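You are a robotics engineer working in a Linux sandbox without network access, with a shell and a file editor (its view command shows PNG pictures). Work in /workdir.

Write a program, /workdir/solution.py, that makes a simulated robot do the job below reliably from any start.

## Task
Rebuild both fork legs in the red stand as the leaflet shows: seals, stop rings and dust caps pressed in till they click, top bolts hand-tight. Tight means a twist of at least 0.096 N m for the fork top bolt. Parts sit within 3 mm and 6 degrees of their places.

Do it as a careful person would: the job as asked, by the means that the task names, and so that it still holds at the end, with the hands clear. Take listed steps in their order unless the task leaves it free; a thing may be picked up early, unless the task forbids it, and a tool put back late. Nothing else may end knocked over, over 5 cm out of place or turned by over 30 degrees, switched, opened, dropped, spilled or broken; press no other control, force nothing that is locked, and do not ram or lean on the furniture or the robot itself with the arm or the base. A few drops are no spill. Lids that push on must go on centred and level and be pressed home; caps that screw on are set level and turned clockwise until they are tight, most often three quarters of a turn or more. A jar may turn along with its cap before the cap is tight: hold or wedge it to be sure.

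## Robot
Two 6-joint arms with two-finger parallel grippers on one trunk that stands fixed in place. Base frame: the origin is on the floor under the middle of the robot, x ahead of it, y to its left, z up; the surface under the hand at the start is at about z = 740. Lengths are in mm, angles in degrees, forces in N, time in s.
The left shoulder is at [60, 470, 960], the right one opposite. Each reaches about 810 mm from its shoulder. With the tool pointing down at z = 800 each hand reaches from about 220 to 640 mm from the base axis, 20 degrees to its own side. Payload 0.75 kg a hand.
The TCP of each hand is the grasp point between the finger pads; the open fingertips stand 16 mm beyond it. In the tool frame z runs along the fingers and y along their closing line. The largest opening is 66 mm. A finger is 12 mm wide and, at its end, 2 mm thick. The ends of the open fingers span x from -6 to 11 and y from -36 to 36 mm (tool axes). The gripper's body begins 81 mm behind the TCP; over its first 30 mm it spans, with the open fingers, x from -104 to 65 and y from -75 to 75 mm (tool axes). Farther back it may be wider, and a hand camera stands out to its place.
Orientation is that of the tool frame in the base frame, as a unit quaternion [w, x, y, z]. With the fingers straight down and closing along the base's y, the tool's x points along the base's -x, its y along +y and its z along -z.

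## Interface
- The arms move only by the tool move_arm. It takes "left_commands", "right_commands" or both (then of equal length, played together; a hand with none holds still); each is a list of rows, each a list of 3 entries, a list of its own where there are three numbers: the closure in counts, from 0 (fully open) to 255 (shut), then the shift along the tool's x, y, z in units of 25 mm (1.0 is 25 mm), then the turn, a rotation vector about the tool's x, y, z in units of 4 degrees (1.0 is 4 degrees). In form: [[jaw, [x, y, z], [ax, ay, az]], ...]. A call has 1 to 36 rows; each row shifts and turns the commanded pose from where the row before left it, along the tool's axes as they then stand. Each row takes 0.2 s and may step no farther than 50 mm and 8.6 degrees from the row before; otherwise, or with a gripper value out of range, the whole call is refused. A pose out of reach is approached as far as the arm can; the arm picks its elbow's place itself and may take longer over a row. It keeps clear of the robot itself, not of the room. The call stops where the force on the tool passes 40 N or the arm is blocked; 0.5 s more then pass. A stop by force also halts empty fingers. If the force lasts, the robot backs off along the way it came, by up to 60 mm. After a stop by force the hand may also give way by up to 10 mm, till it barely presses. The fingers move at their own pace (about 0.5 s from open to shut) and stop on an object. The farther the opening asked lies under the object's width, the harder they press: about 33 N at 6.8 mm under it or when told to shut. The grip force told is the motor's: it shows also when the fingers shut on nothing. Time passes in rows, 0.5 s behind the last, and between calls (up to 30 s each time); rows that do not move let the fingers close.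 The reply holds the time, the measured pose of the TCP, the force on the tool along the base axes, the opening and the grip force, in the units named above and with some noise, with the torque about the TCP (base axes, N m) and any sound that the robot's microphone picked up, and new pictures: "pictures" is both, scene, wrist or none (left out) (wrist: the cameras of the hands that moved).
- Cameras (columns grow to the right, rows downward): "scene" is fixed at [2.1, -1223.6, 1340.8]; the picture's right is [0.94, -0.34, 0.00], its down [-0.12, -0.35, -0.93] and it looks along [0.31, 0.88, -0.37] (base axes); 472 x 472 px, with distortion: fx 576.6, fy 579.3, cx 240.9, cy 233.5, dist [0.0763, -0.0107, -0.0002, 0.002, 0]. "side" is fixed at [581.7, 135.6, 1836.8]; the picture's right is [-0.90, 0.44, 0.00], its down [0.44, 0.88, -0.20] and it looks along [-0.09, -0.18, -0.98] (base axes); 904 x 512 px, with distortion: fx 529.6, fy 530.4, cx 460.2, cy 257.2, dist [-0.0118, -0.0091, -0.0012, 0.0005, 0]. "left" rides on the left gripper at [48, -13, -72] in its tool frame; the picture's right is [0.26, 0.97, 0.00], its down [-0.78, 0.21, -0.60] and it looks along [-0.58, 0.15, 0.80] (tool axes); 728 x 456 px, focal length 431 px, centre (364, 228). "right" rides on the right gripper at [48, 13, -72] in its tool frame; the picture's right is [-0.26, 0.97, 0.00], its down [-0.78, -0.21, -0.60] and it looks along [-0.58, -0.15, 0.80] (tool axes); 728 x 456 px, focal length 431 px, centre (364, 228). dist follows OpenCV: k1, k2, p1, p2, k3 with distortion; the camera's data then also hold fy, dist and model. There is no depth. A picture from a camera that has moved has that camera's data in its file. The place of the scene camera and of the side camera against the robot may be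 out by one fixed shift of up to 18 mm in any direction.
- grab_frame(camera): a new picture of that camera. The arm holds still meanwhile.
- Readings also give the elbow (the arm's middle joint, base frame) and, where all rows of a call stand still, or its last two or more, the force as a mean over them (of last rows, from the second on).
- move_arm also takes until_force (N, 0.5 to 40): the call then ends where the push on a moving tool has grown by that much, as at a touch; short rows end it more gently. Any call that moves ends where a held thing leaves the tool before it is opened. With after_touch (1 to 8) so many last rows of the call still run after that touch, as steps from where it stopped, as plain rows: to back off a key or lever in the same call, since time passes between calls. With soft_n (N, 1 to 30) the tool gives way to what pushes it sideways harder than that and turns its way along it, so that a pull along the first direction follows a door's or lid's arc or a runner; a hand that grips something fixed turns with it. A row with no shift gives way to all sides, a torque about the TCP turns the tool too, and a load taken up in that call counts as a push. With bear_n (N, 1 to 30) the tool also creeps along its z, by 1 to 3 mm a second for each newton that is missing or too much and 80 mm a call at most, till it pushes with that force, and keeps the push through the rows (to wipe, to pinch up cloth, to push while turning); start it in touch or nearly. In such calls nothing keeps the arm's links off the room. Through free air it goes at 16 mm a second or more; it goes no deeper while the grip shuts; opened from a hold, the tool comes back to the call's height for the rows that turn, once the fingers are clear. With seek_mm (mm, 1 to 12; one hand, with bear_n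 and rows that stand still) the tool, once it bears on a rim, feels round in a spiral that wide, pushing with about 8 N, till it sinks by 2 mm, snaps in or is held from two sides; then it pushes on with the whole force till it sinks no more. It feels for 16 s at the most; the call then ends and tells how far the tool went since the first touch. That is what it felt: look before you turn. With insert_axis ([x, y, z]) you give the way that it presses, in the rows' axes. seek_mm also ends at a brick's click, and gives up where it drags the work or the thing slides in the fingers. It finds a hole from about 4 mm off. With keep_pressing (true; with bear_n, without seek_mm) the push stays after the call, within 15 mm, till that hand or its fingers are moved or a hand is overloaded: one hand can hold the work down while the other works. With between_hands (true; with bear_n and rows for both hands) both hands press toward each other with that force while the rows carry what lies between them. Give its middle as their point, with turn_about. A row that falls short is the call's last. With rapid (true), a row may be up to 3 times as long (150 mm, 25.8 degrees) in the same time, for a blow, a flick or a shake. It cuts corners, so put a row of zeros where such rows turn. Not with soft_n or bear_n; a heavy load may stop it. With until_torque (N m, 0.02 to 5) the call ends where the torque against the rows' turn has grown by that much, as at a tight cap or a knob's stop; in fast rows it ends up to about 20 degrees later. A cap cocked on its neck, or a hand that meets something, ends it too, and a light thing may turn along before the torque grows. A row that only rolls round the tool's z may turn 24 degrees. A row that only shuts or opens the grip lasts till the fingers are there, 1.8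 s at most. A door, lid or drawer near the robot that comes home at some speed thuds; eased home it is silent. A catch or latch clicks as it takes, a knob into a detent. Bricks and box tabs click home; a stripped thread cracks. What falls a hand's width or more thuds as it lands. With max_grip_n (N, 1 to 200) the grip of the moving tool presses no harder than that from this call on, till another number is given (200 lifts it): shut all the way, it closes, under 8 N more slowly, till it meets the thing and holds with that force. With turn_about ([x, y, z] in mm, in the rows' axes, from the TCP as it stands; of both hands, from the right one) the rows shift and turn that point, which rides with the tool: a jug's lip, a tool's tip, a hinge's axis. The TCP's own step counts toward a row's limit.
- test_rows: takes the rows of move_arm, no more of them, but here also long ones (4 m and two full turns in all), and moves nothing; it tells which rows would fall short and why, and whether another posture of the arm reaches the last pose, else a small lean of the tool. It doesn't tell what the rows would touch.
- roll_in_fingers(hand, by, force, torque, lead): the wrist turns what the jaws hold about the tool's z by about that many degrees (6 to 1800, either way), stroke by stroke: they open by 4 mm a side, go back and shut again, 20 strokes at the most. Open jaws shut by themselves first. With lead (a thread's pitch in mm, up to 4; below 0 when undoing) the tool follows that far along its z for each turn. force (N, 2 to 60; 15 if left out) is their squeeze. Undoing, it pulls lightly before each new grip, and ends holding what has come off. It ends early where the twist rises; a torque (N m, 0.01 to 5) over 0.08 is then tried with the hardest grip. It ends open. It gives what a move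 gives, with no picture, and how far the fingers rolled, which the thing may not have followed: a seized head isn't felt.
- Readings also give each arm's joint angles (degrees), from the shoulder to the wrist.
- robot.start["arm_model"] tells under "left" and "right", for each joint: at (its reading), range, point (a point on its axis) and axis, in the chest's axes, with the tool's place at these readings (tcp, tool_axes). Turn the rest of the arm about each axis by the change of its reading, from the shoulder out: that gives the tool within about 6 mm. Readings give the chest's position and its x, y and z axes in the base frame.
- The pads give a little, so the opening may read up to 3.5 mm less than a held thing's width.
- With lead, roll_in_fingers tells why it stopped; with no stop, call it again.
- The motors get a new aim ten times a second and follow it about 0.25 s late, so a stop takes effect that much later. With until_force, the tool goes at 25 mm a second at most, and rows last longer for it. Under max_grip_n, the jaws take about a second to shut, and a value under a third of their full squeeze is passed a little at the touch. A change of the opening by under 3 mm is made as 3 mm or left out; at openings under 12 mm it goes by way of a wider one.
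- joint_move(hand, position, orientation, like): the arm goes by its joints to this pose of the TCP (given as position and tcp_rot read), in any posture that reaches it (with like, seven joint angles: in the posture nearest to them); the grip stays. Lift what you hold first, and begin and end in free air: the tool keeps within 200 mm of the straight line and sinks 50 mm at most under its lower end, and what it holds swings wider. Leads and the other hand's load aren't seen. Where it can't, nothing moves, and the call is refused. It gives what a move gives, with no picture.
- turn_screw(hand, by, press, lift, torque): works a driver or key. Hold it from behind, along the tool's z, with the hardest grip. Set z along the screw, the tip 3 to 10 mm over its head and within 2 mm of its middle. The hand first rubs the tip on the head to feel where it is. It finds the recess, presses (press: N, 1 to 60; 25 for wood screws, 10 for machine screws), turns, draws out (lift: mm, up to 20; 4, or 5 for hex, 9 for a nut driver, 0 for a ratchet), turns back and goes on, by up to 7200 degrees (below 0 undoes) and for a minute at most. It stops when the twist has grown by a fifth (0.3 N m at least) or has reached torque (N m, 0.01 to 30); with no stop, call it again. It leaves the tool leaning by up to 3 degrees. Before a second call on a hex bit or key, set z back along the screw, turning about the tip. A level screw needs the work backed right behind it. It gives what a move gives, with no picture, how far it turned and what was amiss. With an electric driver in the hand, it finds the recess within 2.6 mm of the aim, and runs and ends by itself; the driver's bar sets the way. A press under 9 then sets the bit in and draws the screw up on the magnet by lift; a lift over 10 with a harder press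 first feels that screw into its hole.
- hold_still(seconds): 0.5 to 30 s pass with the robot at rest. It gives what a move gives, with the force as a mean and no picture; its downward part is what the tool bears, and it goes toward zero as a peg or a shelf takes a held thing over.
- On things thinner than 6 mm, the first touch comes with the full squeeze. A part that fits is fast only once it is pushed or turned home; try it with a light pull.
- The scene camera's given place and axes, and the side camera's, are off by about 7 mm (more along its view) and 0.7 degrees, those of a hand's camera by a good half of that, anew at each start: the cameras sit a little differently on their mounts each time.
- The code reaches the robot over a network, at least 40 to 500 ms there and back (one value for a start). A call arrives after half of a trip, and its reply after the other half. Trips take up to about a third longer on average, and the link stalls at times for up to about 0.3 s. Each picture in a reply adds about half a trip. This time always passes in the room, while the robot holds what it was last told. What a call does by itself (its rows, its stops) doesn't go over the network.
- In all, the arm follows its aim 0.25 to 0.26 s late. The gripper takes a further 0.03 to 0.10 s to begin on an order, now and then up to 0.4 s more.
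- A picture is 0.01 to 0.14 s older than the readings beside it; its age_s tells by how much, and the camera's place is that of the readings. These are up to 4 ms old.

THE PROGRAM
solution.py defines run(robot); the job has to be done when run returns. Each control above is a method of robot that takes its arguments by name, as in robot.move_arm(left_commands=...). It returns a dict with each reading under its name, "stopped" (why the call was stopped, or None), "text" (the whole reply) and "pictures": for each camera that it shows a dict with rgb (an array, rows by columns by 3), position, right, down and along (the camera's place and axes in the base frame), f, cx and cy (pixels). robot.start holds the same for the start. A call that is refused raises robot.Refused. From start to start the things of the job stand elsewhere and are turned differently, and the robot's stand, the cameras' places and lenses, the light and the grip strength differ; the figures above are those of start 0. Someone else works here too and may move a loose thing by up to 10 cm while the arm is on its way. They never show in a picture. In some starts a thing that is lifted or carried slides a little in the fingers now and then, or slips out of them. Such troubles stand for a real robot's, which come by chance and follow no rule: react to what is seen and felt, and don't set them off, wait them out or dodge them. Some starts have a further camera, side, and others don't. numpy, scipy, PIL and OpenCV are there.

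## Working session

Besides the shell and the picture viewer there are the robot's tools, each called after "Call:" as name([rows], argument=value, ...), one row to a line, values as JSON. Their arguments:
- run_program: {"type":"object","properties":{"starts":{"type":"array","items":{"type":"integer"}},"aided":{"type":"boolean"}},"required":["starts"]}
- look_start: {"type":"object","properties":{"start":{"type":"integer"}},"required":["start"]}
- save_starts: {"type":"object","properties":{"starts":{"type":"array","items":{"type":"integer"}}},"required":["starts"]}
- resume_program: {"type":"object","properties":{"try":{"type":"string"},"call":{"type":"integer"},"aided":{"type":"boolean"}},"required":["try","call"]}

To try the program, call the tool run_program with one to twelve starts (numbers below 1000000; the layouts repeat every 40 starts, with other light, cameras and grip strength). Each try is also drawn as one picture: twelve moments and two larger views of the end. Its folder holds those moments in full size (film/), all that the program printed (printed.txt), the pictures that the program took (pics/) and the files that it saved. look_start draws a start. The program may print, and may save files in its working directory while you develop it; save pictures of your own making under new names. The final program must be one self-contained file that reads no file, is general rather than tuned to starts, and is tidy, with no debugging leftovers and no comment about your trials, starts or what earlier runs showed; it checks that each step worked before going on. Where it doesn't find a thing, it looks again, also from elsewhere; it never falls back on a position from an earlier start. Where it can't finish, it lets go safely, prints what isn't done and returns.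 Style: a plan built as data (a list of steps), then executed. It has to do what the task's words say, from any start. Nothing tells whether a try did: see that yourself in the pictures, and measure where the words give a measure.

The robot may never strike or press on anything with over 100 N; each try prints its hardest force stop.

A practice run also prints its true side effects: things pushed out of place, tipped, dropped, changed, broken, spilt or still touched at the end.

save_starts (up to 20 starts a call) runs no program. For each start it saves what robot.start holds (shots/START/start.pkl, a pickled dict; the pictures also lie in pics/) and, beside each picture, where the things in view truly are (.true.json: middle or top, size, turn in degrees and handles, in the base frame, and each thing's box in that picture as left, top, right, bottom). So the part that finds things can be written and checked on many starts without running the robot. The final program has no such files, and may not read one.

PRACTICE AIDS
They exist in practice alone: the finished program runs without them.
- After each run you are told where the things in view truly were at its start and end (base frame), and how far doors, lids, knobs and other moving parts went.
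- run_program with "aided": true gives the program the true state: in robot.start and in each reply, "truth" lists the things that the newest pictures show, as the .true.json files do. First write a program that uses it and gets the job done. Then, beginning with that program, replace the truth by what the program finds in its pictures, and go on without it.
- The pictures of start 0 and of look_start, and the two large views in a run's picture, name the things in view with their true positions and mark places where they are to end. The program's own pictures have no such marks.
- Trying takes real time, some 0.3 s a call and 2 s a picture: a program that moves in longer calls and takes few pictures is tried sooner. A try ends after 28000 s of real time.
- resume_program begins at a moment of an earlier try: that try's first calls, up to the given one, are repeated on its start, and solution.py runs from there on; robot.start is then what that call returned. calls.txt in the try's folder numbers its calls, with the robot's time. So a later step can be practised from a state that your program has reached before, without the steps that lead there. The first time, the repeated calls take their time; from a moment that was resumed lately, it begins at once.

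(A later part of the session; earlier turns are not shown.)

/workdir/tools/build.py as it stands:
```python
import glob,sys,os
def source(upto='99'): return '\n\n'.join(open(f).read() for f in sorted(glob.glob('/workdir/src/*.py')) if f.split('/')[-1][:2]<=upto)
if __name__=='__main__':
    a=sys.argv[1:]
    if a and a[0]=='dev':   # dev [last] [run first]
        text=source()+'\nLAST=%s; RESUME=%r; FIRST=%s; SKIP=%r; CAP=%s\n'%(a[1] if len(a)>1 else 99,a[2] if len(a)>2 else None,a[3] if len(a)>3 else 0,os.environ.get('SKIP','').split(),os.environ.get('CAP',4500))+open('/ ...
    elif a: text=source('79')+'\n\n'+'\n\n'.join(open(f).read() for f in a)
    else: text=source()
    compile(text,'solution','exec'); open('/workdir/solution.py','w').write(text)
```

Call:
run_program(starts=[170,190,182,192,193,195,196], aided=true)

```text
start 170: the program ran to its end; ended at 665 s after 233 calls; force stops 1, the hardest at 40 N; side effects: none; picture: runs/059_start170/film.png
truly, at the start (base frame, mm): backing washer middle [477.0, 85.0, 764.0], turned -90.0 degrees; chrome fork tube middle [714.0, 175.0, 768.0], turned 0.0 degrees; damper rod middle [544.0, 130.0, 761.0], turned 0.0 degrees; short fork spring middle [654.0, 150.0, 764.0], turned 0.0 degrees; spring spacer middle [626.0, 285.0, 762.0], turned 176.0 degrees; backing washer middle [477.0, -185.0, 764.0], turned -90.0 degrees; chrome fork tube middle [714.0, -275.0, 768.0], turned -180.0 degrees; damper rod middle [544.0, -230.0, 761.0], turned 180.0 degrees; short fork spring middle [654.0, -250.0, 764.0], turned 180.0 degrees; spring spacer middle [407.0, -269.0, 750.0], turned 92.0 degrees; fork oil seal middle [431.0, 140.0, 751.0], turned 75.0 degrees; wire stop ring middle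 [477.0, 220.0, 764.0], turned -90.0 degrees; fork dust cap middle [456.0, 305.0, 757.0], turned 61.0 degrees; fork top bolt middle [562.0, 299.0, 761.0], turned 95.0 degrees; fork oil seal middle [593.0, -215.0, 754.0], turned 36.0 degrees; wire stop ring middle [477.0, -320.0, 764.0], turned -90.0 degrees
truly, at the end (base frame, mm): backing washer middle [477.0, 85.0, 764.0], turned -90.0 degrees; chrome fork tube middle [714.0, 175.0, 768.0], turned 0.0 degrees; damper rod middle [544.0, 130.0, 761.0], turned 0.0 degrees; short fork spring middle [654.0, 150.0, 764.0], turned 0.0 degrees; spring spacer middle [626.0, 285.0, 762.0], turned 176.0 degrees; backing washer middle [477.0, -185.0, 764.0], turned -90.0 degrees; chrome fork tube middle [615.0, -110.0, 936.0], turned -24.0 degrees; damper rod middle [544.0, -230.0, 761.0], turned 180.0 degrees; short fork spring middle [654.0, -250.0, 764.0], turned -180.0 degrees; spring spacer middle [407.0, -269.0, 750.0], turned 92.0 degrees; fork oil seal middle [431.0, 140.0, 751.0], turned 75.0 degrees; wire stop ring middle [477.0, 220.0, 764.0], turned -90.0 degrees; fork dust cap middle [456.0, 305.0, 757.0], turned 61.0 degrees; fork top bolt middle [562.0, 299.0, 761.0], turned 95.0 degrees; fork oil seal middle [593.0, -215.0, 754.0], turned 36.0 degrees; wire stop ring middle [477.0, -320.0, 764.0], turned -90.0 degrees

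start 190: the program ran to its end; ended at 504 s after 152 calls; force stops 0; side effects: none; picture: runs/059_start190/film.png
truly, at the start (base frame, mm): backing washer middle [427.0, 85.0, 764.0], turned -90.0 degrees; chrome fork tube middle [664.0, 175.0, 768.0], turned 0.0 degrees; damper rod middle [494.0, 130.0, 761.0], turned 0.0 degrees; short fork spring middle [604.0, 150.0, 764.0], turned 0.0 degrees; spring spacer middle [561.0, 268.0, 762.0], turned -62.0 degrees; backing washer middle [427.0, -185.0, 764.0], turned -90.0 degrees; chrome fork tube middle [664.0, -275.0, 768.0], turned -180.0 degrees; damper rod middle [494.0, -230.0, 761.0], turned 180.0 degrees; short fork spring middle [604.0, -250.0, 764.0], turned 180.0 degrees; spring spacer middle [356.0, -254.0, 750.0], turned 93.0 degrees; fork oil seal middle [432.0, 184.0, 754.0], turned 82.0 degrees; wire stop ring middle [427.0, 220.0, 764.0], turned -90.0 degrees; fork dust cap middle [395.0, 287.0, 757.0], turned -169.0 degrees; fork top bolt middle [541.0, 198.0, 761.0], turned 93.0 degrees; fork oil seal middle [386.0, -327.0, 753.0], turned 71.0 degrees; wire stop ring middle [427.0, -320.0, 764.0], turned -90.0 degrees
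truly, at the end (base frame, mm): backing washer middle [427.0, 85.0, 764.0], turned -90.0 degrees; chrome fork tube middle [664.0, 175.0, 768.0], turned 0.0 degrees; damper rod middle [494.0, 130.0, 761.0], turned 0.0 degrees; short fork spring middle [604.0, 150.0, 764.0], turned 0.0 degrees; spring spacer middle [561.0, 268.0, 762.0], turned -62.0 degrees; backing washer middle [427.0, -185.0, 764.0], turned -90.0 degrees; chrome fork tube middle [565.0, -110.0, 936.0], turned -14.0 degrees; damper rod middle [494.0, -230.0, 761.0], turned 180.0 degrees; short fork spring middle [604.0, -250.0, 764.0], turned -180.0 degrees; spring spacer middle [356.0, -254.0, 750.0], turned 93.0 degrees; fork oil seal middle [432.0, 184.0, 754.0], turned 82.0 degrees; wire stop ring middle [427.0, 220.0, 764.0], turned -90.0 degrees; fork dust cap middle [395.0, 287.0, 757.0], turned -169.0 degrees; fork top bolt middle [541.0, 198.0, 761.0], turned 93.0 degrees; fork oil seal middle [386.0, -327.0, 753.0], turned 71.0 degrees; wire stop ring middle [427.0, -320.0, 764.0], turned -90.0 degrees

start 182: the program ran to its end; ended at 664 s after 216 calls; force stops 1, the hardest at 40 N; side effects: none; picture: runs/059_start182/film.png
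truly, at the start (base frame, mm): backing washer middle [477.0, 85.0, 764.0], turned -90.0 degrees; chrome fork tube middle [714.0, 175.0, 768.0], turned 0.0 degrees; damper rod middle [544.0, 130.0, 761.0], turned 0.0 degrees; short fork spring middle [654.0, 150.0, 764.0], turned 0.0 degrees; spring spacer middle [576.0, 248.0, 762.0], turned -78.0 degrees; backing washer middle [477.0, -185.0, 764.0], turned -90.0 degrees; chrome fork tube middle [714.0, -275.0, 768.0], turned -180.0 degrees; damper rod middle [544.0, -230.0, 761.0], turned 180.0 degrees; short fork spring middle [654.0, -250.0, 764.0], turned 180.0 degrees; spring spacer middle [425.0, -426.0, 753.0], turned -172.0 degrees; fork oil seal middle [479.0, -125.0, 754.0], turned -131.0 degrees; wire stop ring middle [477.0, 220.0, 764.0], turned -90.0 degrees; fork dust cap middle [487.0, 22.0, 757.0], turned 118.0 degrees; fork top bolt middle [627.0, 243.0, 761.0], turned 14.0 degrees; fork oil seal middle [599.0, -255.0, 754.0], turned 145.0 degrees; wire stop ring middle [477.0, -320.0, 764.0], turned -90.0 degrees
truly, at the end (base frame, mm): backing washer middle [477.0, 85.0, 764.0], turned -90.0 degrees; chrome fork tube middle [714.0, 175.0, 768.0], turned 0.0 degrees; damper rod middle [544.0, 130.0, 761.0], turned 0.0 degrees; short fork spring middle [654.0, 150.0, 764.0], turned 0.0 degrees; spring spacer middle [576.0, 248.0, 762.0], turned -78.0 degrees; backing washer middle [477.0, -185.0, 764.0], turned -90.0 degrees; chrome fork tube middle [615.0, -110.0, 936.0], turned 23.0 degrees; damper rod middle [544.0, -230.0, 761.0], turned 180.0 degrees; short fork spring middle [654.0, -250.0, 764.0], turned -180.0 degrees; spring spacer middle [425.0, -426.0, 753.0], turned -172.0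 degrees; fork oil seal middle [479.0, -125.0, 754.0], turned -131.0 degrees; wire stop ring middle [477.0, 220.0, 764.0], turned -90.0 degrees; fork dust cap middle [487.0, 22.0, 757.0], turned 118.0 degrees; fork top bolt middle [627.0, 243.0, 761.0], turned 14.0 degrees; fork oil seal middle [599.0, -255.0, 754.0], turned 145.0 degrees; wire stop ring middle [477.0, -320.0, 764.0], turned -90.0 degrees

start 192: the program ran to its end; ended at 459 s after 153 calls; force stops 0; side effects: none; picture: runs/059_start192/film.png
truly, at the start (base frame, mm): backing washer middle [327.0, 135.0, 764.0], turned -90.0 degrees; chrome fork tube middle [564.0, 225.0, 768.0], turned 0.0 degrees; damper rod middle [394.0, 180.0, 761.0], turned 0.0 degrees; short fork spring middle [504.0, 200.0, 764.0], turned 0.0 degrees; spring spacer middle [461.0, 220.0, 762.0], turned -176.0 degrees; backing washer middle [327.0, -135.0, 764.0], turned -90.0 degrees; chrome fork tube middle [564.0, -225.0, 768.0], turned -180.0 degrees; damper rod middle [394.0, -180.0, 761.0], turned 180.0 degrees; short fork spring middle [504.0, -200.0, 764.0], turned -180.0 degrees; spring spacer middle [372.0, -256.0, 762.0], turned 146.0 degrees; fork oil seal middle [418.0, 342.0, 754.0], turned 140.0 degrees; wire stop ring middle [327.0, 270.0, 764.0], turned -90.0 degrees; fork dust cap middle [305.0, 349.0, 757.0], turned -83.0 degrees; fork top bolt middle [462.0, 163.0, 761.0], turned 166.0 degrees; fork oil seal middle [465.0, -355.0, 754.0], turned -4.0 degrees; wire stop ring middle [327.0, -270.0, 764.0], turned -90.0 degrees
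truly, at the end (base frame, mm): backing washer middle [327.0, 135.0, 764.0], turned -90.0 degrees; chrome fork tube middle [465.0, 60.0, 936.0], turned 96.0 degrees; damper rod middle [393.0, 180.0, 761.0], turned 0.0 degrees; short fork spring middle [504.0, 200.0, 764.0], turned 0.0 degrees; spring spacer middle [461.0, 220.0, 762.0], turned -176.0 degrees; backing washer middle [327.0, -135.0, 764.0], turned -90.0 degrees; chrome fork tube middle [564.0, -225.0, 768.0], turned -180.0 degrees; damper rod middle [394.0, -180.0, 761.0], turned 180.0 degrees; short fork spring middle [504.0, -200.0, 764.0], turned -180.0 degrees; spring spacer middle [372.0, -256.0, 762.0], turned 146.0 degrees; fork oil seal middle [418.0, 342.0, 754.0], turned 140.0 degrees; wire stop ring middle [327.0, 270.0, 764.0], turned -90.0 degrees; fork dust cap middle [465.0, 60.0, 964.0], turned -46.0 degrees; fork top bolt middle [462.0, 163.0, 761.0], turned 166.0 degrees; fork oil seal middle [465.0, -355.0, 754.0], turned -4.0 degrees; wire stop ring middle [327.0, -270.0, 764.0], turned -90.0 degrees

start 193: the program ran to its end; ended at 655 s after 216 calls; force stops 0; side effects: none; picture: runs/059_start193/film.png
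truly, at the start (base frame, mm): backing washer middle [377.0, 185.0, 764.0], turned -90.0 degrees; chrome fork tube middle [614.0, 275.0, 768.0], turned 0.0 degrees; damper rod middle [444.0, 230.0, 761.0], turned 0.0 degrees; short fork spring middle [554.0, 250.0, 764.0], turned 0.0 degrees; spring spacer middle [566.0, 352.0, 762.0], turned 95.0 degrees; backing washer middle [377.0, -85.0, 764.0], turned -90.0 degrees; chrome fork tube middle [614.0, -175.0, 768.0], turned -180.0 degrees; damper rod middle [444.0, -130.0, 761.0], turned 180.0 degrees; short fork spring middle [554.0, -150.0, 764.0], turned 180.0 degrees; spring spacer middle [439.0, -352.0, 753.0], turned 100.0 degrees; fork oil seal middle [335.0, 191.0, 752.0], turned -102.0 degrees; wire stop ring middle [377.0, 320.0, 764.0], turned -90.0 degrees; fork dust cap middle [444.0, 397.0, 757.0], turned -96.0 degrees; fork top bolt middle [360.0, 408.0, 761.0], turned -121.0 degrees; fork oil seal middle [506.0, -229.0, 754.0], turned -86.0 degrees; wire stop ring middle [377.0, -220.0, 764.0], turned -90.0 degrees
truly, at the end (base frame, mm): backing washer middle [377.0, 185.0, 764.0], turned -90.0 degrees; chrome fork tube middle [515.0, 110.0, 936.0], turned 111.0 degrees; damper rod middle [444.0, 230.0, 761.0], turned 0.0 degrees; short fork spring middle [554.0, 250.0, 764.0], turned 0.0 degrees; spring spacer middle [566.0, 352.0, 762.0], turned 95.0 degrees; backing washer middle [377.0, -85.0, 764.0], turned -90.0 degrees; chrome fork tube middle [614.0, -175.0, 768.0], turned 180.0 degrees; damper rod middle [444.0, -130.0, 761.0], turned 180.0 degrees; short fork spring middle [554.0, -150.0, 764.0], turned 180.0 degrees; spring spacer middle [439.0, -352.0, 753.0], turned 100.0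 degrees; fork oil seal middle [335.0, 191.0, 752.0], turned -102.0 degrees; wire stop ring middle [377.0, 320.0, 764.0], turned -90.0 degrees; fork dust cap middle [515.0, 110.0, 964.0], turned -76.0 degrees; fork top bolt middle [360.0, 408.0, 761.0], turned -121.0 degrees; fork oil seal middle [506.0, -229.0, 754.0], turned -86.0 degrees; wire stop ring middle [377.0, -220.0, 764.0], turned -90.0 degrees
left leg, dust cap over the tube and pressed home: the cap has not gone into its place

start 195: the program ran to its end; ended at 529 s after 158 calls; force stops 0; side effects: none; picture: runs/059_start195/film.png
truly, at the start (base frame, mm): backing washer middle [427.0, 135.0, 764.0], turned -90.0 degrees; chrome fork tube middle [664.0, 225.0, 768.0], turned 0.0 degrees; damper rod middle [494.0, 180.0, 761.0], turned 0.0 degrees; short fork spring middle [604.0, 200.0, 764.0], turned 0.0 degrees; spring spacer middle [540.0, 357.0, 762.0], turned 108.0 degrees; backing washer middle [427.0, -135.0, 764.0], turned -90.0 degrees; chrome fork tube middle [662.0, -225.0, 768.0], turned 0.0 degrees; damper rod middle [494.0, -180.0, 761.0], turned 180.0 degrees; short fork spring middle [604.0, -200.0, 764.0], turned -180.0 degrees; spring spacer middle [482.0, -309.0, 762.0], turned -124.0 degrees; fork oil seal middle [387.0, 270.0, 753.0], turned 140.0 degrees; wire stop ring middle [427.0, 270.0, 764.0], turned -90.0 degrees; fork dust cap middle [421.0, 355.0, 757.0], turned 38.0 degrees; fork top bolt middle [612.0, 292.0, 761.0], turned -34.0 degrees; fork oil seal middle [549.0, -217.0, 754.0], turned 148.0 degrees; wire stop ring middle [427.0, -270.0, 764.0], turned -90.0 degrees
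truly, at the end (base frame, mm): backing washer middle [427.0, 135.0, 764.0], turned -90.0 degrees; chrome fork tube middle [664.0, 225.0, 768.0], turned 0.0 degrees; damper rod middle [494.0, 180.0, 761.0], turned 0.0 degrees; short fork spring middle [604.0, 200.0, 764.0], turned 0.0 degrees; spring spacer middle [540.0, 357.0, 762.0], turned 108.0 degrees; backing washer middle [427.0, -135.0, 764.0], turned -90.0 degrees; chrome fork tube middle [565.0, -60.0, 936.0], turned -7.0 degrees; damper rod middle [494.0, -180.0, 761.0], turned 180.0 degrees; short fork spring middle [604.0, -200.0, 764.0], turned -180.0 degrees; spring spacer middle [482.0, -309.0, 762.0], turned -123.0 degrees; fork oil seal middle [386.0, 270.0, 753.0], turned 140.0 degrees; wire stop ring middle [427.0, 270.0, 764.0], turned -90.0 degrees; fork dust cap middle [421.0, 355.0, 757.0], turned 38.0 degrees; fork top bolt middle [612.0, 292.0, 761.0], turned -34.0 degrees; fork oil seal middle [549.0, -217.0, 754.0], turned 148.0 degrees; wire stop ring middle [427.0, -270.0, 764.0], turned -90.0 degrees

start 196: the program ran to its end; ended at 439 s after 145 calls; force stops 0; side effects: none; picture: runs/059_start196/film.png
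truly, at the start (base frame, mm): backing washer middle [327.0, 135.0, 764.0], turned -90.0 degrees; chrome fork tube middle [564.0, 225.0, 768.0], turned 0.0 degrees; damper rod middle [394.0, 180.0, 761.0], turned 0.0 degrees; short fork spring middle [504.0, 200.0, 764.0], turned 0.0 degrees; spring spacer middle [430.0, 345.0, 762.0], turned 54.0 degrees; backing washer middle [327.0, -135.0, 764.0], turned -90.0 degrees; chrome fork tube middle [564.0, -225.0, 768.0], turned -180.0 degrees; damper rod middle [394.0, -180.0, 761.0], turned 180.0 degrees; short fork spring middle [504.0, -200.0, 764.0], turned 180.0 degrees; spring spacer middle [306.0, -218.0, 762.0], turned 3.0 degrees; fork oil seal middle [299.0, 91.0, 754.0], turned -149.0 degrees; wire stop ring middle [327.0, 270.0, 764.0], turned -90.0 degrees; fork dust cap middle [327.0, 335.0, 757.0], turned -90.0 degrees; fork top bolt middle [500.0, 349.0, 761.0], turned -41.0 degrees; fork oil seal middle [464.0, -430.0, 745.0], turned -107.0 degrees; wire stop ring middle [327.0, -270.0, 764.0], turned -90.0 degrees
truly, at the end (base frame, mm): backing washer middle [327.0, 135.0, 764.0], turned -90.0 degrees; chrome fork tube middle [564.0, 225.0, 768.0], turned 0.0 degrees; damper rod middle [394.0, 180.0, 761.0], turned 0.0 degrees; short fork spring middle [504.0, 200.0, 764.0], turned 0.0 degrees; spring spacer middle [430.0, 345.0, 762.0], turned 54.0 degrees; backing washer middle [327.0, -135.0, 764.0], turned -90.0 degrees; chrome fork tube middle [465.0, -60.0, 936.0], turned -4.0 degrees; damper rod middle [394.0, -180.0, 761.0], turned 180.0 degrees; short fork spring middle [504.0, -200.0, 764.0], turned -180.0 degrees; spring spacer middle [306.0, -218.0, 762.0], turned 3.0 degrees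; fork oil seal middle [299.0, 91.0, 754.0], turned -149.0 degrees; wire stop ring middle [327.0, 270.0, 764.0], turned -90.0 degrees; fork dust cap middle [327.0, 335.0, 757.0], turned -90.0 degrees; fork top bolt middle [500.0, 349.0, 761.0], turned -40.0 degrees; fork oil seal middle [464.0, -430.0, 745.0], turned -107.0 degrees; wire stop ring middle [327.0, -270.0, 764.0], turned -90.0 degrees
```

```bash
cd /workdir; python3 tools/capflow.py 059
```

```text
start170 
  r: take bring ST@207(e0.7 z-1.0 t3)39.5/0.1 capT capT DONE
start182 
  r: take bring ST@188(e0.4 z-6.0 t5)38.8/0.0 capT capT DONE
start190 
  r: take bring ST@130(e0.3 z-0.9 t0)38.8/0.2 capT capT DONE
start192 
  l: take bring ST@131(e0.7 z-0.3 t2)38.9/0.1 capT capT DONE
start193 
  l: take bring ST@149(e0.5 z-0.3 t1)40.3/5.5 perch([465.3,57.0,1071.8] t15 s0.68 TRUE[465,57,1070]tilt20) capT [has not gone into @155] take clasp43.8/30.1 bring ET@193(e0.6 z-7.9 t3) lowT capT capT DONE
start195 
  r: take bring ST@133(e0.2 z-0.7 t1)39.0/0.1 capT capT DONE
start196 
  r: take bring ST@124(e1.2 z-0.6 t1)38.9/0.0 capT capT DONE
```

```bash
cd /workdir; grep -E 'gauge.*TRUE' runs/059_start195/log.txt | head -2 | cut -c1-200; CAP=4200 python3 tools/build.py dev; rm -rf /tmp/src_060; cp -r src /tmp/src_060; du -sh runs; df -h /workdir | tail -1
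```

```text
  81    321    < gauge -> True held [464.1, -58.8, 1111.5]^[0.3, 0.3, 57.3] tip [463.6, -59.6, 981.5] TRUE [466.0, -58.0, 1111.0] tilt 0 yaw -7.0 bases [0.0, 0.2, 0.2] [1.2, -0.5, -0.4]
  83    325    < gauge -> True held [465.1, -60.2, 1096.7]^[-0.3, -0.2, 57.3] tip [465.7, -59.9, 966.7] TRUE [467.0, -60.0, 1096.0] tilt 0 yaw -7.0 bases [0.2, 0.2, -0.0] [0.9, -0.3, -0.5]
9.4G	runs
/dev/vda        252G   12G   71G  14% /
```

Call:
run_program(starts=[130,142,147,149,151,153,155,156,158,159], aided=true)

```text
start 130: the program ran to its end; ended at 4200 s after 1305 calls; force stops 8, the hardest at 40 N; side effects: fork wiper is still touched; picture: runs/060_start130/film.png
truly, at the start (base frame, mm): backing washer middle [477.0, 85.0, 764.0], turned -90.0 degrees; chrome fork tube middle [714.0, 175.0, 768.0], turned 0.0 degrees; damper rod middle [544.0, 130.0, 761.0], turned 0.0 degrees; short fork spring middle [654.0, 150.0, 764.0], turned 0.0 degrees; spring spacer middle [626.0, 285.0, 762.0], turned 176.0 degrees; backing washer middle [477.0, -185.0, 764.0], turned -90.0 degrees; chrome fork tube middle [714.0, -275.0, 768.0], turned -180.0 degrees; damper rod middle [544.0, -230.0, 761.0], turned 180.0 degrees; short fork spring middle [654.0, -250.0, 764.0], turned 180.0 degrees; spring spacer middle [407.0, -269.0, 750.0], turned 92.0 degrees; fork oil seal middle [431.0, 140.0, 751.0], turned 75.0 degrees; wire stop ring middle [477.0, 220.0, 764.0], turned -90.0 degrees; fork dust cap middle [456.0, 305.0, 757.0], turned 61.0 degrees; fork top bolt middle [562.0, 299.0, 761.0], turned 95.0 degrees; fork oil seal middle [593.0, -215.0, 754.0], turned 36.0 degrees; wire stop ring middle [477.0, -320.0, 764.0], turned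 -90.0 degrees
truly, at the end (base frame, mm): backing washer middle [615.0, 10.0, 940.0], turned -145.0 degrees; chrome fork tube middle [615.0, 10.0, 936.0], turned -158.0 degrees; damper rod middle [543.0, 130.0, 761.0], turned 0.0 degrees; short fork spring middle [654.0, 150.0, 764.0], turned 0.0 degrees; spring spacer middle [626.0, 285.0, 762.0], turned 176.0 degrees; backing washer middle [614.0, -109.0, 940.0], turned -47.0 degrees; chrome fork tube middle [713.0, -275.0, 768.0], turned 180.0 degrees; damper rod middle [543.0, -230.0, 761.0], turned 180.0 degrees; short fork spring middle [653.0, -250.0, 764.0], turned 180.0 degrees; spring spacer middle [407.0, -269.0, 750.0], turned 92.0 degrees; fork oil seal middle [615.0, 10.0, 947.0], turned -164.0 degrees; wire stop ring middle [614.0, 11.0, 953.0], turned -149.0 degrees; fork dust cap middle [616.0, 11.0, 1097.0], turned -28.0 degrees; fork top bolt middle [562.0, 299.0, 761.0], turned 95.0 degrees; fork oil seal middle [615.0, -110.0, 947.0], turned 84.0 degrees; wire stop ring middle [553.0, -166.0, 759.0], turned -117.0 degrees
right leg, stop ring pressed till it clicks: the ring is no longer in the right hand
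right leg, stop ring pressed till it clicks: the right hand finds no way to take the ring
right leg, stop ring pressed till it clicks: the right hand finds no way to take the ring
right leg, stop ring pressed till it clicks: the right hand finds no way to take the ring
right leg, stop ring pressed till it clicks: the right hand finds no way to take the ring
right leg, stop ring pressed till it clicks: the right hand finds no way to take the ring
right leg, stop ring pressed till it clicks: the right hand finds no way to take the ring
right leg, stop ring pressed till it clicks: the right hand finds no way to take the ring
right leg, stop ring pressed till it clicks: the right hand finds no way to take the ring

start 142: the program ran to its end; ended at 3657 s after 1350 calls; force stops 46, the hardest at 40 N; side effects: none; picture: runs/060_start142/film.png
truly, at the start (base frame, mm): backing washer middle [477.0, 85.0, 764.0], turned -90.0 degrees; chrome fork tube middle [714.0, 175.0, 768.0], turned 0.0 degrees; damper rod middle [544.0, 130.0, 761.0], turned 0.0 degrees; short fork spring middle [654.0, 150.0, 764.0], turned 0.0 degrees; spring spacer middle [576.0, 248.0, 762.0], turned -78.0 degrees; backing washer middle [477.0, -185.0, 764.0], turned -90.0 degrees; chrome fork tube middle [714.0, -275.0, 768.0], turned -180.0 degrees; damper rod middle [544.0, -230.0, 761.0], turned 180.0 degrees; short fork spring middle [654.0, -250.0, 764.0], turned 180.0 degrees; spring spacer middle [425.0, -426.0, 753.0], turned -172.0 degrees; fork oil seal middle [479.0, -125.0, 754.0], turned -131.0 degrees; wire stop ring middle [477.0, 220.0, 764.0], turned -90.0 degrees; fork dust cap middle [487.0, 22.0, 757.0], turned 118.0 degrees; fork top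 bolt middle [627.0, 243.0, 761.0], turned 14.0 degrees; fork oil seal middle [599.0, -255.0, 754.0], turned 145.0 degrees; wire stop ring middle [477.0, -320.0, 764.0], turned -90.0 degrees
truly, at the end (base frame, mm): backing washer middle [610.0, 5.0, 940.0], turned -113.0 degrees; chrome fork tube middle [712.0, 174.0, 768.0], turned 0.0 degrees; damper rod middle [542.0, 129.0, 761.0], turned 0.0 degrees; short fork spring middle [652.0, 149.0, 764.0], turned 0.0 degrees; spring spacer middle [573.0, 246.0, 762.0], turned -78.0 degrees; backing washer middle [605.0, -115.0, 940.0], turned -50.0 degrees; chrome fork tube middle [606.0, -115.0, 936.0], turned 30.0 degrees; damper rod middle [605.0, -115.0, 856.0], turned 28.0 degrees; short fork spring middle [605.0, -116.0, 966.0], turned 0.0 degrees; spring spacer middle [605.0, -115.0, 1039.0], turned -107.0 degrees; fork oil seal middle [610.0, 5.0, 948.0], turned -144.0 degrees; wire stop ring middle [475.0, 219.0, 764.0], turned -90.0 degrees; fork dust cap middle [485.0, 21.0, 757.0], turned 118.0 degrees; fork top bolt middle [625.0, 242.0, 761.0], turned 14.0 degrees; fork oil seal middle [606.0, -115.0, 947.0], turned -159.0 degrees; wire stop ring middle [605.0, -115.0, 953.0], turned -100.0 degrees
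the right arm was stopped in row 7 (right hand): the force on the tool passed its limit at 40 N (the readings are from after the stop); the commanded pose is now the measured one
putting things aside: the right arm was stopped in row 6 (right hand): the force on the tool passed its limit at 40 N (the readings are from after the stop); the commanded pose is now the measured one
putting things aside: the right arm was stopped in row 5 (right hand): the force on the tool passed its limit at 40 N (the readings are from after the stop); the commanded pose is now the measured one
putting things aside: the right arm was stopped in row 6 (right hand): the force on the tool passed its limit at 40 N (the readings are from after the stop); the commanded pose is now the measured one
putting things aside: the right arm was stopped in row 7 (right hand): the force on the tool passed its limit at 40 N (the readings are from after the stop); the commanded pose is now the measured one
putting things aside: the right arm was stopped in row 5 (right hand): the force on the tool passed its limit at 40 N (the readings are from after the stop); the commanded pose is now the measured one
putting things aside: the right arm does not get on
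putting things aside: the right arm does not get on
putting things aside: the right arm does not get on
putting things aside: the right arm does not get on
left leg, oil seal pressed till it clicks: the seal does not click
left leg, oil seal pressed till it clicks: the seal does not click
left leg, oil seal pressed till it clicks: the seal does not click
left leg, oil seal pressed till it clicks: the seal does not click
left leg, oil seal pressed till it clicks: the left hand's views of the tray do not agree
left leg, oil seal pressed till it clicks: the seal does not click
left leg, oil seal pressed till it clicks: the seal does not click
left leg, oil seal pressed till it clicks: the seal does not click
left leg, oil seal pressed till it clicks: the seal is no longer in the left hand
not done: right leg, spacer onto the spring
not done: right leg, top bolt hand-tight
not done: left leg, oil seal pressed till it clicks
not done: left leg, stop ring pressed till it clicks
not done: left leg, tube in, gold end down
not done: left leg, dust cap over the tube and pressed home
not done: left leg, damper into the tube, head up
not done: left leg, spring into the tube
not done: left leg, spacer onto the spring
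not done: left leg, top bolt hand-tight

start 147: the program ran to its end; ended at 3745 s after 1381 calls; force stops 0; side effects: none; picture: runs/060_start147/film.png
truly, at the start (base frame, mm): backing washer middle [427.0, 135.0, 764.0], turned -90.0 degrees; chrome fork tube middle [664.0, 225.0, 768.0], turned 0.0 degrees; damper rod middle [494.0, 180.0, 761.0], turned 0.0 degrees; short fork spring middle [604.0, 200.0, 764.0], turned 0.0 degrees; spring spacer middle [543.0, 178.0, 762.0], turned 116.0 degrees; backing washer middle [427.0, -135.0, 764.0], turned -90.0 degrees; chrome fork tube middle [664.0, -225.0, 768.0], turned -180.0 degrees; damper rod middle [494.0, -180.0, 761.0], turned 180.0 degrees; short fork spring middle [604.0, -200.0, 764.0], turned -180.0 degrees; spring spacer middle [376.0, -244.0, 753.0], turned 167.0 degrees; fork oil seal middle [429.0, 181.0, 754.0], turned -90.0 degrees; wire stop ring middle [427.0, 270.0, 764.0], turned -90.0 degrees; fork dust cap middle [489.0, 355.0, 757.0], turned -154.0 degrees; fork top bolt middle [609.0, 313.0, 761.0], turned -45.0 degrees; fork oil seal middle [520.0, -303.0, 754.0], turned -77.0 degrees; wire stop ring middle [427.0, -270.0, 764.0], turned -90.0 degrees
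truly, at the end (base frame, mm): backing washer middle [564.0, 60.0, 940.0], turned -154.0 degrees; chrome fork tube middle [563.0, 59.0, 936.0], turned -9.0 degrees; damper rod middle [563.0, 60.0, 856.0], turned 151.0 degrees; short fork spring middle [563.0, 59.0, 966.0], turned 146.0 degrees; spring spacer middle [564.0, 60.0, 1039.0], turned 173.0 degrees; backing washer middle [563.0, -61.0, 940.0], turned -63.0 degrees; chrome fork tube middle [563.0, -60.0, 936.0], turned -24.0 degrees; damper rod middle [563.0, -60.0, 856.0], turned 41.0 degrees; short fork spring middle [563.0, -62.0, 966.0], turned 38.0 degrees; spring spacer middle [563.0, -61.0, 1039.0], turned 62.0 degrees; fork oil seal middle [563.0, 60.0, 947.0], turned 170.0 degrees; wire stop ring middle [563.0, 60.0, 953.0], turned -116.0 degrees; fork dust cap middle [563.0, 60.0, 964.0], turned 93.0 degrees; fork top bolt middle [563.0, 59.0, 1068.0], turned 108.0 degrees; fork oil seal middle [563.0, -60.0, 947.0], turned -87.0 degrees; wire stop ring middle [563.0, -60.0, 953.0], turned -139.0 degrees
right leg, dust cap over the tube and pressed home: the cap has not gone into its place
right leg, top bolt hand-tight: the bolt is not where it was

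start 149: the program ran to its end; ended at 4201 s after 1518 calls; force stops 0; side effects: fork tube is still touched; picture: runs/060_start149/film.png
truly, at the start (base frame, mm): backing washer middle [427.0, 35.0, 764.0], turned -90.0 degrees; chrome fork tube middle [664.0, 125.0, 768.0], turned 0.0 degrees; damper rod middle [494.0, 80.0, 761.0], turned 0.0 degrees; short fork spring middle [604.0, 100.0, 764.0], turned 0.0 degrees; spring spacer middle [470.0, -25.0, 762.0], turned -87.0 degrees; backing washer middle [427.0, -235.0, 764.0], turned -90.0 degrees; chrome fork tube middle [664.0, -325.0, 768.0], turned -180.0 degrees; damper rod middle [494.0, -280.0, 761.0], turned 180.0 degrees; short fork spring middle [604.0, -300.0, 764.0], turned -180.0 degrees; spring spacer middle [563.0, -359.0, 762.0], turned 64.0 degrees; fork oil seal middle [551.0, 75.0, 754.0], turned -161.0 degrees; wire stop ring middle [427.0, 170.0, 764.0], turned -90.0 degrees; fork dust cap middle [423.0, 248.0, 757.0], turned -54.0 degrees; fork top bolt middle [476.0, 175.0, 761.0], turned 86.0 degrees; fork oil seal middle [381.0, -323.0, 751.0], turned -28.0 degrees; wire stop ring middle [427.0, -370.0, 764.0], turned -90.0 degrees
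truly, at the end (base frame, mm): backing washer middle [566.0, -40.0, 940.0], turned -154.0 degrees; chrome fork tube middle [565.0, -40.0, 936.0], turned 154.0 degrees; damper rod middle [566.0, -40.0, 856.0], turned 173.0 degrees; short fork spring middle [564.0, -39.0, 966.0], turned 151.0 degrees; spring spacer middle [565.0, -40.0, 1039.0], turned -129.0 degrees; backing washer middle [566.0, -160.0, 940.0], turned -171.0 degrees; chrome fork tube middle [565.0, -160.0, 936.0], turned -32.0 degrees; damper rod middle [566.0, -160.0, 856.0], turned 25.0 degrees; short fork spring middle [567.0, -160.0, 966.0], turned 16.0 degrees; spring spacer middle [566.0, -160.0, 1039.0], turned 87.0 degrees; fork oil seal middle [565.0, -40.0, 947.0], turned 163.0 degrees; wire stop ring middle [565.0, -40.0, 953.0], turned -139.0 degrees; fork dust cap middle [565.0, -40.0, 965.0], turned -139.0 degrees; fork top bolt middle [565.0, -40.0, 1071.0], turned -60.0 degrees; fork oil seal middle [565.0, -160.0, 947.0], turned -172.0 degrees; wire stop ring middle [565.0, -160.0, 953.0], turned -138.0 degrees
right leg, spacer onto the spring: the spacer has not gone into its place
right leg, spacer onto the spring: the spacer is no longer in the right hand
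right leg, spacer onto the spring: the spacer is not where it was
right leg, spacer onto the spring: the spacer is no longer in the right hand
right leg, spacer onto the spring: the spacer is no longer in the right hand
right leg, spacer onto the spring: the spacer is not where it was
right leg, spacer onto the spring: the spacer is not where it was
right leg, spacer onto the spring: the spacer is not where it was
right leg, spacer onto the spring: the spacer is no longer in the right hand

start 151: the program ran to its end; ended at 3909 s after 1421 calls; force stops 0; side effects: none; picture: runs/060_start151/film.png
truly, at the start (base frame, mm): backing washer middle [327.0, 135.0, 764.0], turned -90.0 degrees; chrome fork tube middle [564.0, 225.0, 768.0], turned 0.0 degrees; damper rod middle [394.0, 180.0, 761.0], turned 0.0 degrees; short fork spring middle [504.0, 200.0, 764.0], turned 0.0 degrees; spring spacer middle [459.0, 316.0, 762.0], turned 156.0 degrees; backing washer middle [327.0, -135.0, 764.0], turned -90.0 degrees; chrome fork tube middle [564.0, -225.0, 768.0], turned -180.0 degrees; damper rod middle [394.0, -180.0, 761.0], turned 180.0 degrees; short fork spring middle [504.0, -200.0, 764.0], turned -180.0 degrees; spring spacer middle [519.0, -310.0, 762.0], turned 163.0 degrees; fork oil seal middle [296.0, 217.0, 754.0], turned -81.0 degrees; wire stop ring middle [327.0, 270.0, 764.0], turned -90.0 degrees; fork dust cap middle [385.0, 355.0, 757.0], turned 175.0 degrees; fork top bolt middle [308.0, 87.0, 761.0], turned 161.0 degrees; fork oil seal middle [291.0, -219.0, 754.0], turned -54.0 degrees; wire stop ring middle [327.0, -270.0, 764.0], turned -90.0 degrees
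truly, at the end (base frame, mm): backing washer middle [466.0, 59.0, 940.0], turned 130.0 degrees; chrome fork tube middle [466.0, 59.0, 936.0], turned -58.0 degrees; damper rod middle [466.0, 59.0, 856.0], turned 124.0 degrees; short fork spring middle [465.0, 60.0, 966.0], turned 135.0 degrees; spring spacer middle [466.0, 59.0, 1039.0], turned -144.0 degrees; backing washer middle [466.0, -61.0, 940.0], turned 170.0 degrees; chrome fork tube middle [466.0, -61.0, 936.0], turned -33.0 degrees; damper rod middle [466.0, -61.0, 856.0], turned 18.0 degrees; short fork spring middle [465.0, -61.0, 966.0], turned 15.0 degrees; spring spacer middle [465.0, -60.0, 1039.0], turned 73.0 degrees; fork oil seal middle [466.0, 59.0, 947.0], turned -84.0 degrees; wire stop ring middle [466.0, 60.0, 953.0], turned 125.0 degrees; fork dust cap middle [466.0, 59.0, 964.0], turned -117.0 degrees; fork top bolt middle [466.0, 59.0, 1068.0], turned 35.0 degrees; fork oil seal middle [466.0, -61.0, 947.0], turned 180.0 degrees; wire stop ring middle [466.0, -60.0, 953.0], turned 159.0 degrees
right leg, stop ring pressed till it clicks: the ring is no longer in the right hand
left leg, top bolt hand-tight: the bolt is not seen on the tube
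left leg, top bolt hand-tight: the bolt is not seen on the tube
left leg, top bolt hand-tight: the bolt is not seen on the tube
left leg, top bolt hand-tight: the bolt is not seen on the tube
left leg, top bolt hand-tight: the bolt is not seen on the tube
left leg, top bolt hand-tight: the bolt is not seen on the tube

start 153: the program ran to its end; ended at 4202 s after 1392 calls; force stops 0; side effects: fork tube is still touched; picture: runs/060_start153/film.png
truly, at the start (base frame, mm): backing washer middle [377.0, 185.0, 764.0], turned -90.0 degrees; chrome fork tube middle [614.0, 275.0, 768.0], turned 0.0 degrees; damper rod middle [444.0, 230.0, 761.0], turned 0.0 degrees; short fork spring middle [554.0, 250.0, 764.0], turned 0.0 degrees; spring spacer middle [566.0, 352.0, 762.0], turned 95.0 degrees; backing washer middle [377.0, -85.0, 764.0], turned -90.0 degrees; chrome fork tube middle [614.0, -175.0, 768.0], turned -180.0 degrees; damper rod middle [444.0, -130.0, 761.0], turned 180.0 degrees; short fork spring middle [554.0, -150.0, 764.0], turned 180.0 degrees; spring spacer middle [439.0, -352.0, 753.0], turned 100.0 degrees; fork oil seal middle [335.0, 191.0, 752.0], turned -102.0 degrees; wire stop ring middle [377.0, 320.0, 764.0], turned -90.0 degrees; fork dust cap middle [444.0, 397.0, 757.0], turned -96.0 degrees; fork top bolt middle [360.0, 408.0, 761.0], turned -121.0 degrees; fork oil seal middle [506.0, -229.0, 754.0], turned -86.0 degrees; wire stop ring middle [377.0, -220.0, 764.0], turned -90.0 degrees
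truly, at the end (base frame, mm): backing washer middle [516.0, 110.0, 940.0], turned 161.0 degrees; chrome fork tube middle [516.0, 110.0, 936.0], turned 102.0 degrees; damper rod middle [516.0, 110.0, 856.0], turned 158.0 degrees; short fork spring middle [516.0, 109.0, 966.0], turned 132.0 degrees; spring spacer middle [516.0, 110.0, 1039.0], turned 105.0 degrees; backing washer middle [515.0, -10.0, 940.0], turned -166.0 degrees; chrome fork tube middle [516.0, -10.0, 936.0], turned 1.0 degrees; damper rod middle [515.0, -10.0, 856.0], turned 37.0 degrees; short fork spring middle [516.0, -10.0, 966.0], turned 24.0 degrees; spring spacer middle [516.0, -10.0, 1039.0], turned -78.0 degrees; fork oil seal middle [516.0, 110.0, 946.0], turned -7.0 degrees; wire stop ring middle [516.0, 110.0, 953.0], turned 161.0 degrees; fork dust cap middle [516.0, 110.0, 963.0], turned -88.0 degrees; fork top bolt middle [516.0, 110.0, 1068.0], turned 150.0 degrees; fork oil seal middle [516.0, -10.0, 947.0], turned 9.0 degrees; wire stop ring middle [515.0, -10.0, 953.0], turned -129.0 degrees
left leg, spacer onto the spring: the spacer has not gone into its place
left leg, spacer onto the spring: the spacer is no longer in the left hand
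right leg, dust cap over the tube and pressed home: the cap has not gone into its place
right leg, spacer onto the spring: the spacer does not go into its mouth
right leg, spacer onto the spring: the spacer has not gone into its place
right leg, spacer onto the spring: the spacer is no longer in the right hand
right leg, top bolt hand-tight: the bolt is no longer in the right hand
right leg, top bolt hand-tight: the bolt is not seen on the tube
right leg, top bolt hand-tight: the bolt is not seen on the tube

start 155: the program ran to its end; ended at 3791 s after 1487 calls; force stops 0; side effects: none; picture: runs/060_start155/film.png
truly, at the start (base frame, mm): backing washer middle [427.0, 135.0, 764.0], turned -90.0 degrees; chrome fork tube middle [664.0, 225.0, 768.0], turned 0.0 degrees; damper rod middle [494.0, 180.0, 761.0], turned 0.0 degrees; short fork spring middle [604.0, 200.0, 764.0], turned 0.0 degrees; spring spacer middle [540.0, 357.0, 762.0], turned 108.0 degrees; backing washer middle [427.0, -135.0, 764.0], turned -90.0 degrees; chrome fork tube middle [662.0, -225.0, 768.0], turned 0.0 degrees; damper rod middle [494.0, -180.0, 761.0], turned 180.0 degrees; short fork spring middle [604.0, -200.0, 764.0], turned -180.0 degrees; spring spacer middle [482.0, -309.0, 762.0], turned -124.0 degrees; fork oil seal middle [387.0, 270.0, 753.0], turned 140.0 degrees; wire stop ring middle [427.0, 270.0, 764.0], turned -90.0 degrees; fork dust cap middle [421.0, 355.0, 757.0], turned 38.0 degrees; fork top bolt middle [612.0, 292.0, 761.0], turned -34.0 degrees; fork oil seal middle [549.0, -217.0, 754.0], turned 148.0 degrees; wire stop ring middle [427.0, -270.0, 764.0], turned -90.0 degrees
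truly, at the end (base frame, mm): backing washer middle [562.0, 60.0, 940.0], turned -105.0 degrees; chrome fork tube middle [562.0, 60.0, 936.0], turned 95.0 degrees; damper rod middle [562.0, 61.0, 856.0], turned 173.0 degrees; short fork spring middle [562.0, 61.0, 966.0], turned 152.0 degrees; spring spacer middle [562.0, 60.0, 1039.0], turned 151.0 degrees; backing washer middle [560.0, -60.0, 940.0], turned -64.0 degrees; chrome fork tube middle [560.0, -60.0, 936.0], turned -45.0 degrees; damper rod middle [560.0, -60.0, 856.0], turned 35.0 degrees; short fork spring middle [559.0, -60.0, 966.0], turned 35.0 degrees; spring spacer middle [559.0, -60.0, 1039.0], turned -102.0 degrees; fork oil seal middle [562.0, 60.0, 946.0], turned -41.0 degrees; wire stop ring middle [562.0, 60.0, 953.0], turned -117.0 degrees; fork dust cap middle [562.0, 60.0, 963.0], turned -76.0 degrees; fork top bolt middle [562.0, 60.0, 1068.0], turned -128.0 degrees; fork oil seal middle [559.0, -60.0, 947.0], turned -144.0 degrees; wire stop ring middle [559.0, -60.0, 953.0], turned -66.0 degrees
left leg, spacer onto the spring: the spacer has not gone into its place
left leg, spacer onto the spring: the spacer is no longer in the left hand

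start 156: the program ran to its end; ended at 3586 s after 1184 calls; force stops 0; side effects: none; picture: runs/060_start156/film.png
truly, at the start (base frame, mm): backing washer middle [327.0, 135.0, 764.0], turned -90.0 degrees; chrome fork tube middle [564.0, 225.0, 768.0], turned 0.0 degrees; damper rod middle [394.0, 180.0, 761.0], turned 0.0 degrees; short fork spring middle [504.0, 200.0, 764.0], turned 0.0 degrees; spring spacer middle [430.0, 345.0, 762.0], turned 54.0 degrees; backing washer middle [327.0, -135.0, 764.0], turned -90.0 degrees; chrome fork tube middle [564.0, -225.0, 768.0], turned -180.0 degrees; damper rod middle [394.0, -180.0, 761.0], turned 180.0 degrees; short fork spring middle [504.0, -200.0, 764.0], turned 180.0 degrees; spring spacer middle [306.0, -218.0, 762.0], turned 3.0 degrees; fork oil seal middle [299.0, 91.0, 754.0], turned -149.0 degrees; wire stop ring middle [327.0, 270.0, 764.0], turned -90.0 degrees; fork dust cap middle [327.0, 335.0, 757.0], turned -90.0 degrees; fork top bolt middle [500.0, 349.0, 761.0], turned -41.0 degrees; fork oil seal middle [464.0, -430.0, 745.0], turned -107.0 degrees; wire stop ring middle [327.0, -270.0, 764.0], turned -90.0 degrees
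truly, at the end (base frame, mm): backing washer middle [465.0, 60.0, 940.0], turned 118.0 degrees; chrome fork tube middle [564.0, 225.0, 768.0], turned 0.0 degrees; damper rod middle [394.0, 180.0, 761.0], turned 0.0 degrees; short fork spring middle [504.0, 200.0, 764.0], turned 0.0 degrees; spring spacer middle [430.0, 345.0, 762.0], turned 54.0 degrees; backing washer middle [465.0, -60.0, 940.0], turned 176.0 degrees; chrome fork tube middle [465.0, -60.0, 936.0], turned -6.0 degrees; damper rod middle [466.0, -60.0, 856.0], turned 19.0 degrees; short fork spring middle [465.0, -59.0, 966.0], turned 20.0 degrees; spring spacer middle [465.0, -59.0, 1039.0], turned -92.0 degrees; fork oil seal middle [465.0, 60.0, 947.0], turned -118.0 degrees; wire stop ring middle [336.0, 268.0, 761.0], turned -76.0 degrees; fork dust cap middle [327.0, 335.0, 757.0], turned -90.0 degrees; fork top bolt middle [500.0, 349.0, 761.0], turned -40.0 degrees; fork oil seal middle [465.0, -60.0, 947.0], turned -97.0 degrees; wire stop ring middle [465.0, -60.0, 953.0], turned -91.0 degrees
right leg, top bolt hand-tight: the right hand finds no way to take the bolt
right leg, top bolt hand-tight: the right hand finds no way to take the bolt
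right leg, top bolt hand-tight: the right hand finds no way to take the bolt
right leg, top bolt hand-tight: the right hand finds no way to take the bolt
right leg, top bolt hand-tight: the right hand finds no way to take the bolt
right leg, top bolt hand-tight: the right hand finds no way to take the bolt
right leg, top bolt hand-tight: the right hand finds no way to take the bolt
right leg, top bolt hand-tight: the right hand finds no way to take the bolt
right leg, top bolt hand-tight: the right hand finds no way to take the bolt
left leg, oil seal pressed till it clicks: the left arm was kept from its way
left leg, stop ring pressed till it clicks: the ring is no longer in the left hand
left leg, stop ring pressed till it clicks: the ring is not where it was
left leg, stop ring pressed till it clicks: no ring is to be seen
left leg, stop ring pressed till it clicks: no ring is to be seen
left leg, stop ring pressed till it clicks: no ring is to be seen
left leg, stop ring pressed till it clicks: no ring is to be seen
left leg, stop ring pressed till it clicks: no ring is to be seen
left leg, stop ring pressed till it clicks: no ring is to be seen
left leg, stop ring pressed till it clicks: no ring is to be seen
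not done: right leg, top bolt hand-tight
not done: left leg, stop ring pressed till it clicks
not done: left leg, tube in, gold end down
not done: left leg, dust cap over the tube and pressed home
not done: left leg, damper into the tube, head up
not done: left leg, spring into the tube
not done: left leg, spacer onto the spring
not done: left leg, top bolt hand-tight

start 158: the program ran to its end; ended at 4202 s after 1615 calls; force stops 0; side effects: fork driver is still touched; picture: runs/060_start158/film.png
truly, at the start (base frame, mm): backing washer middle [327.0, 85.0, 764.0], turned -90.0 degrees; chrome fork tube middle [564.0, 175.0, 768.0], turned 0.0 degrees; damper rod middle [394.0, 130.0, 761.0], turned 0.0 degrees; short fork spring middle [504.0, 150.0, 764.0], turned 0.0 degrees; spring spacer middle [310.0, 18.0, 762.0], turned 90.0 degrees; backing washer middle [327.0, -185.0, 764.0], turned -90.0 degrees; chrome fork tube middle [564.0, -275.0, 768.0], turned -180.0 degrees; damper rod middle [394.0, -230.0, 761.0], turned 180.0 degrees; short fork spring middle [504.0, -250.0, 764.0], turned 180.0 degrees; spring spacer middle [389.0, -308.0, 762.0], turned -136.0 degrees; fork oil seal middle [443.0, 275.0, 754.0], turned -162.0 degrees; wire stop ring middle [327.0, 220.0, 764.0], turned -90.0 degrees; fork dust cap middle [327.0, 285.0, 757.0], turned -90.0 degrees; fork top bolt middle [401.0, 214.0, 761.0], turned 148.0 degrees; fork oil seal middle [396.0, -386.0, 754.0], turned 103.0 degrees; wire stop ring middle [327.0, -320.0, 764.0], turned -90.0 degrees
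truly, at the end (base frame, mm): backing washer middle [471.0, 6.0, 940.0], turned -24.0 degrees; chrome fork tube middle [563.0, 175.0, 768.0], turned 0.0 degrees; damper rod middle [393.0, 130.0, 761.0], turned 0.0 degrees; short fork spring middle [503.0, 150.0, 764.0], turned 0.0 degrees; spring spacer middle [309.0, 18.0, 762.0], turned 90.0 degrees; backing washer middle [465.0, -114.0, 940.0], turned -91.0 degrees; chrome fork tube middle [465.0, -114.0, 936.0], turned 114.0 degrees; damper rod middle [465.0, -114.0, 856.0], turned -9.0 degrees; short fork spring middle [465.0, -114.0, 966.0], turned -6.0 degrees; spring spacer middle [465.0, -114.0, 1039.0], turned 43.0 degrees; fork oil seal middle [471.0, 6.0, 946.0], turned -116.0 degrees; wire stop ring middle [472.0, 6.0, 954.0], turned 134.0 degrees; fork dust cap middle [326.0, 285.0, 757.0], turned -90.0 degrees; fork top bolt middle [400.0, 214.0, 761.0], turned 148.0 degrees; fork oil seal middle [465.0, -114.0, 947.0], turned 103.0 degrees; fork dust cap middle [465.0, -114.0, 965.0], turned 101.0 degrees
right leg, spacer onto the spring: the spacer has not gone into its place
right leg, spacer onto the spring: the spacer has not gone into its place
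right leg, spacer onto the spring: the spacer is no longer in the right hand
right leg, spacer onto the spring: the spacer is no longer in the right hand
right leg, spacer onto the spring: the left hand's views of the tray do not agree
right leg, top bolt hand-tight: the bolt does not go into its mouth
right leg, top bolt hand-tight: the bolt is not seen on the tube
left leg, oil seal pressed till it clicks: the seal does not click
left leg, oil seal pressed till it clicks: the seal does not click
left leg, stop ring pressed till it clicks: the ring does not click

start 159: the program ran to its end; ended at 3560 s after 1394 calls; force stops 0; side effects: none; picture: runs/060_start159/film.png
truly, at the start (base frame, mm): backing washer middle [377.0, 185.0, 764.0], turned -90.0 degrees; chrome fork tube middle [614.0, 275.0, 768.0], turned 0.0 degrees; damper rod middle [443.0, 230.0, 761.0], turned 0.0 degrees; short fork spring middle [554.0, 250.0, 764.0], turned 0.0 degrees; spring spacer middle [351.0, 118.0, 762.0], turned 64.0 degrees; backing washer middle [377.0, -85.0, 764.0], turned -90.0 degrees; chrome fork tube middle [614.0, -175.0, 768.0], turned -180.0 degrees; damper rod middle [444.0, -130.0, 761.0], turned 180.0 degrees; short fork spring middle [554.0, -150.0, 764.0], turned -180.0 degrees; spring spacer middle [485.0, -91.0, 762.0], turned 147.0 degrees; fork oil seal middle [383.0, 221.0, 754.0], turned -78.0 degrees; wire stop ring middle [377.0, 320.0, 764.0], turned -90.0 degrees; fork dust cap middle [457.0, 358.0, 757.0], turned 159.0 degrees; fork top bolt middle [569.0, 385.0, 761.0], turned -25.0 degrees; fork oil seal middle [389.0, -137.0, 754.0], turned 92.0 degrees; wire stop ring middle [377.0, -220.0, 764.0], turned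 -90.0 degrees
truly, at the end (base frame, mm): backing washer middle [516.0, 109.0, 940.0], turned 166.0 degrees; chrome fork tube middle [516.0, 109.0, 936.0], turned 102.0 degrees; damper rod middle [516.0, 109.0, 856.0], turned 131.0 degrees; short fork spring middle [515.0, 109.0, 966.0], turned 129.0 degrees; backing washer middle [516.0, -11.0, 940.0], turned -142.0 degrees; chrome fork tube middle [516.0, -11.0, 936.0], turned -26.0 degrees; damper rod middle [516.0, -11.0, 856.0], turned 45.0 degrees; short fork spring middle [516.0, -12.0, 966.0], turned 40.0 degrees; spring spacer middle [516.0, -11.0, 1039.0], turned 131.0 degrees; fork oil seal middle [516.0, 109.0, 947.0], turned 171.0 degrees; wire stop ring middle [516.0, 109.0, 953.0], turned 161.0 degrees; fork dust cap middle [516.0, 109.0, 963.0], turned -165.0 degrees; fork top bolt middle [516.0, 109.0, 1068.0], turned -92.0 degrees; fork oil seal middle [516.0, -11.0, 947.0], turned 174.0 degrees; wire stop ring middle [515.0, -11.0, 953.0], turned -126.0 degrees; fork dust cap middle [515.0, -11.0, 963.0], turned 43.0 degrees
left leg, oil seal pressed till it clicks: the seal is not where it was
left leg, spacer onto the spring: the spacer has not gone into its place
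left leg, spacer onto the spring: the spacer is no longer in the left hand
```

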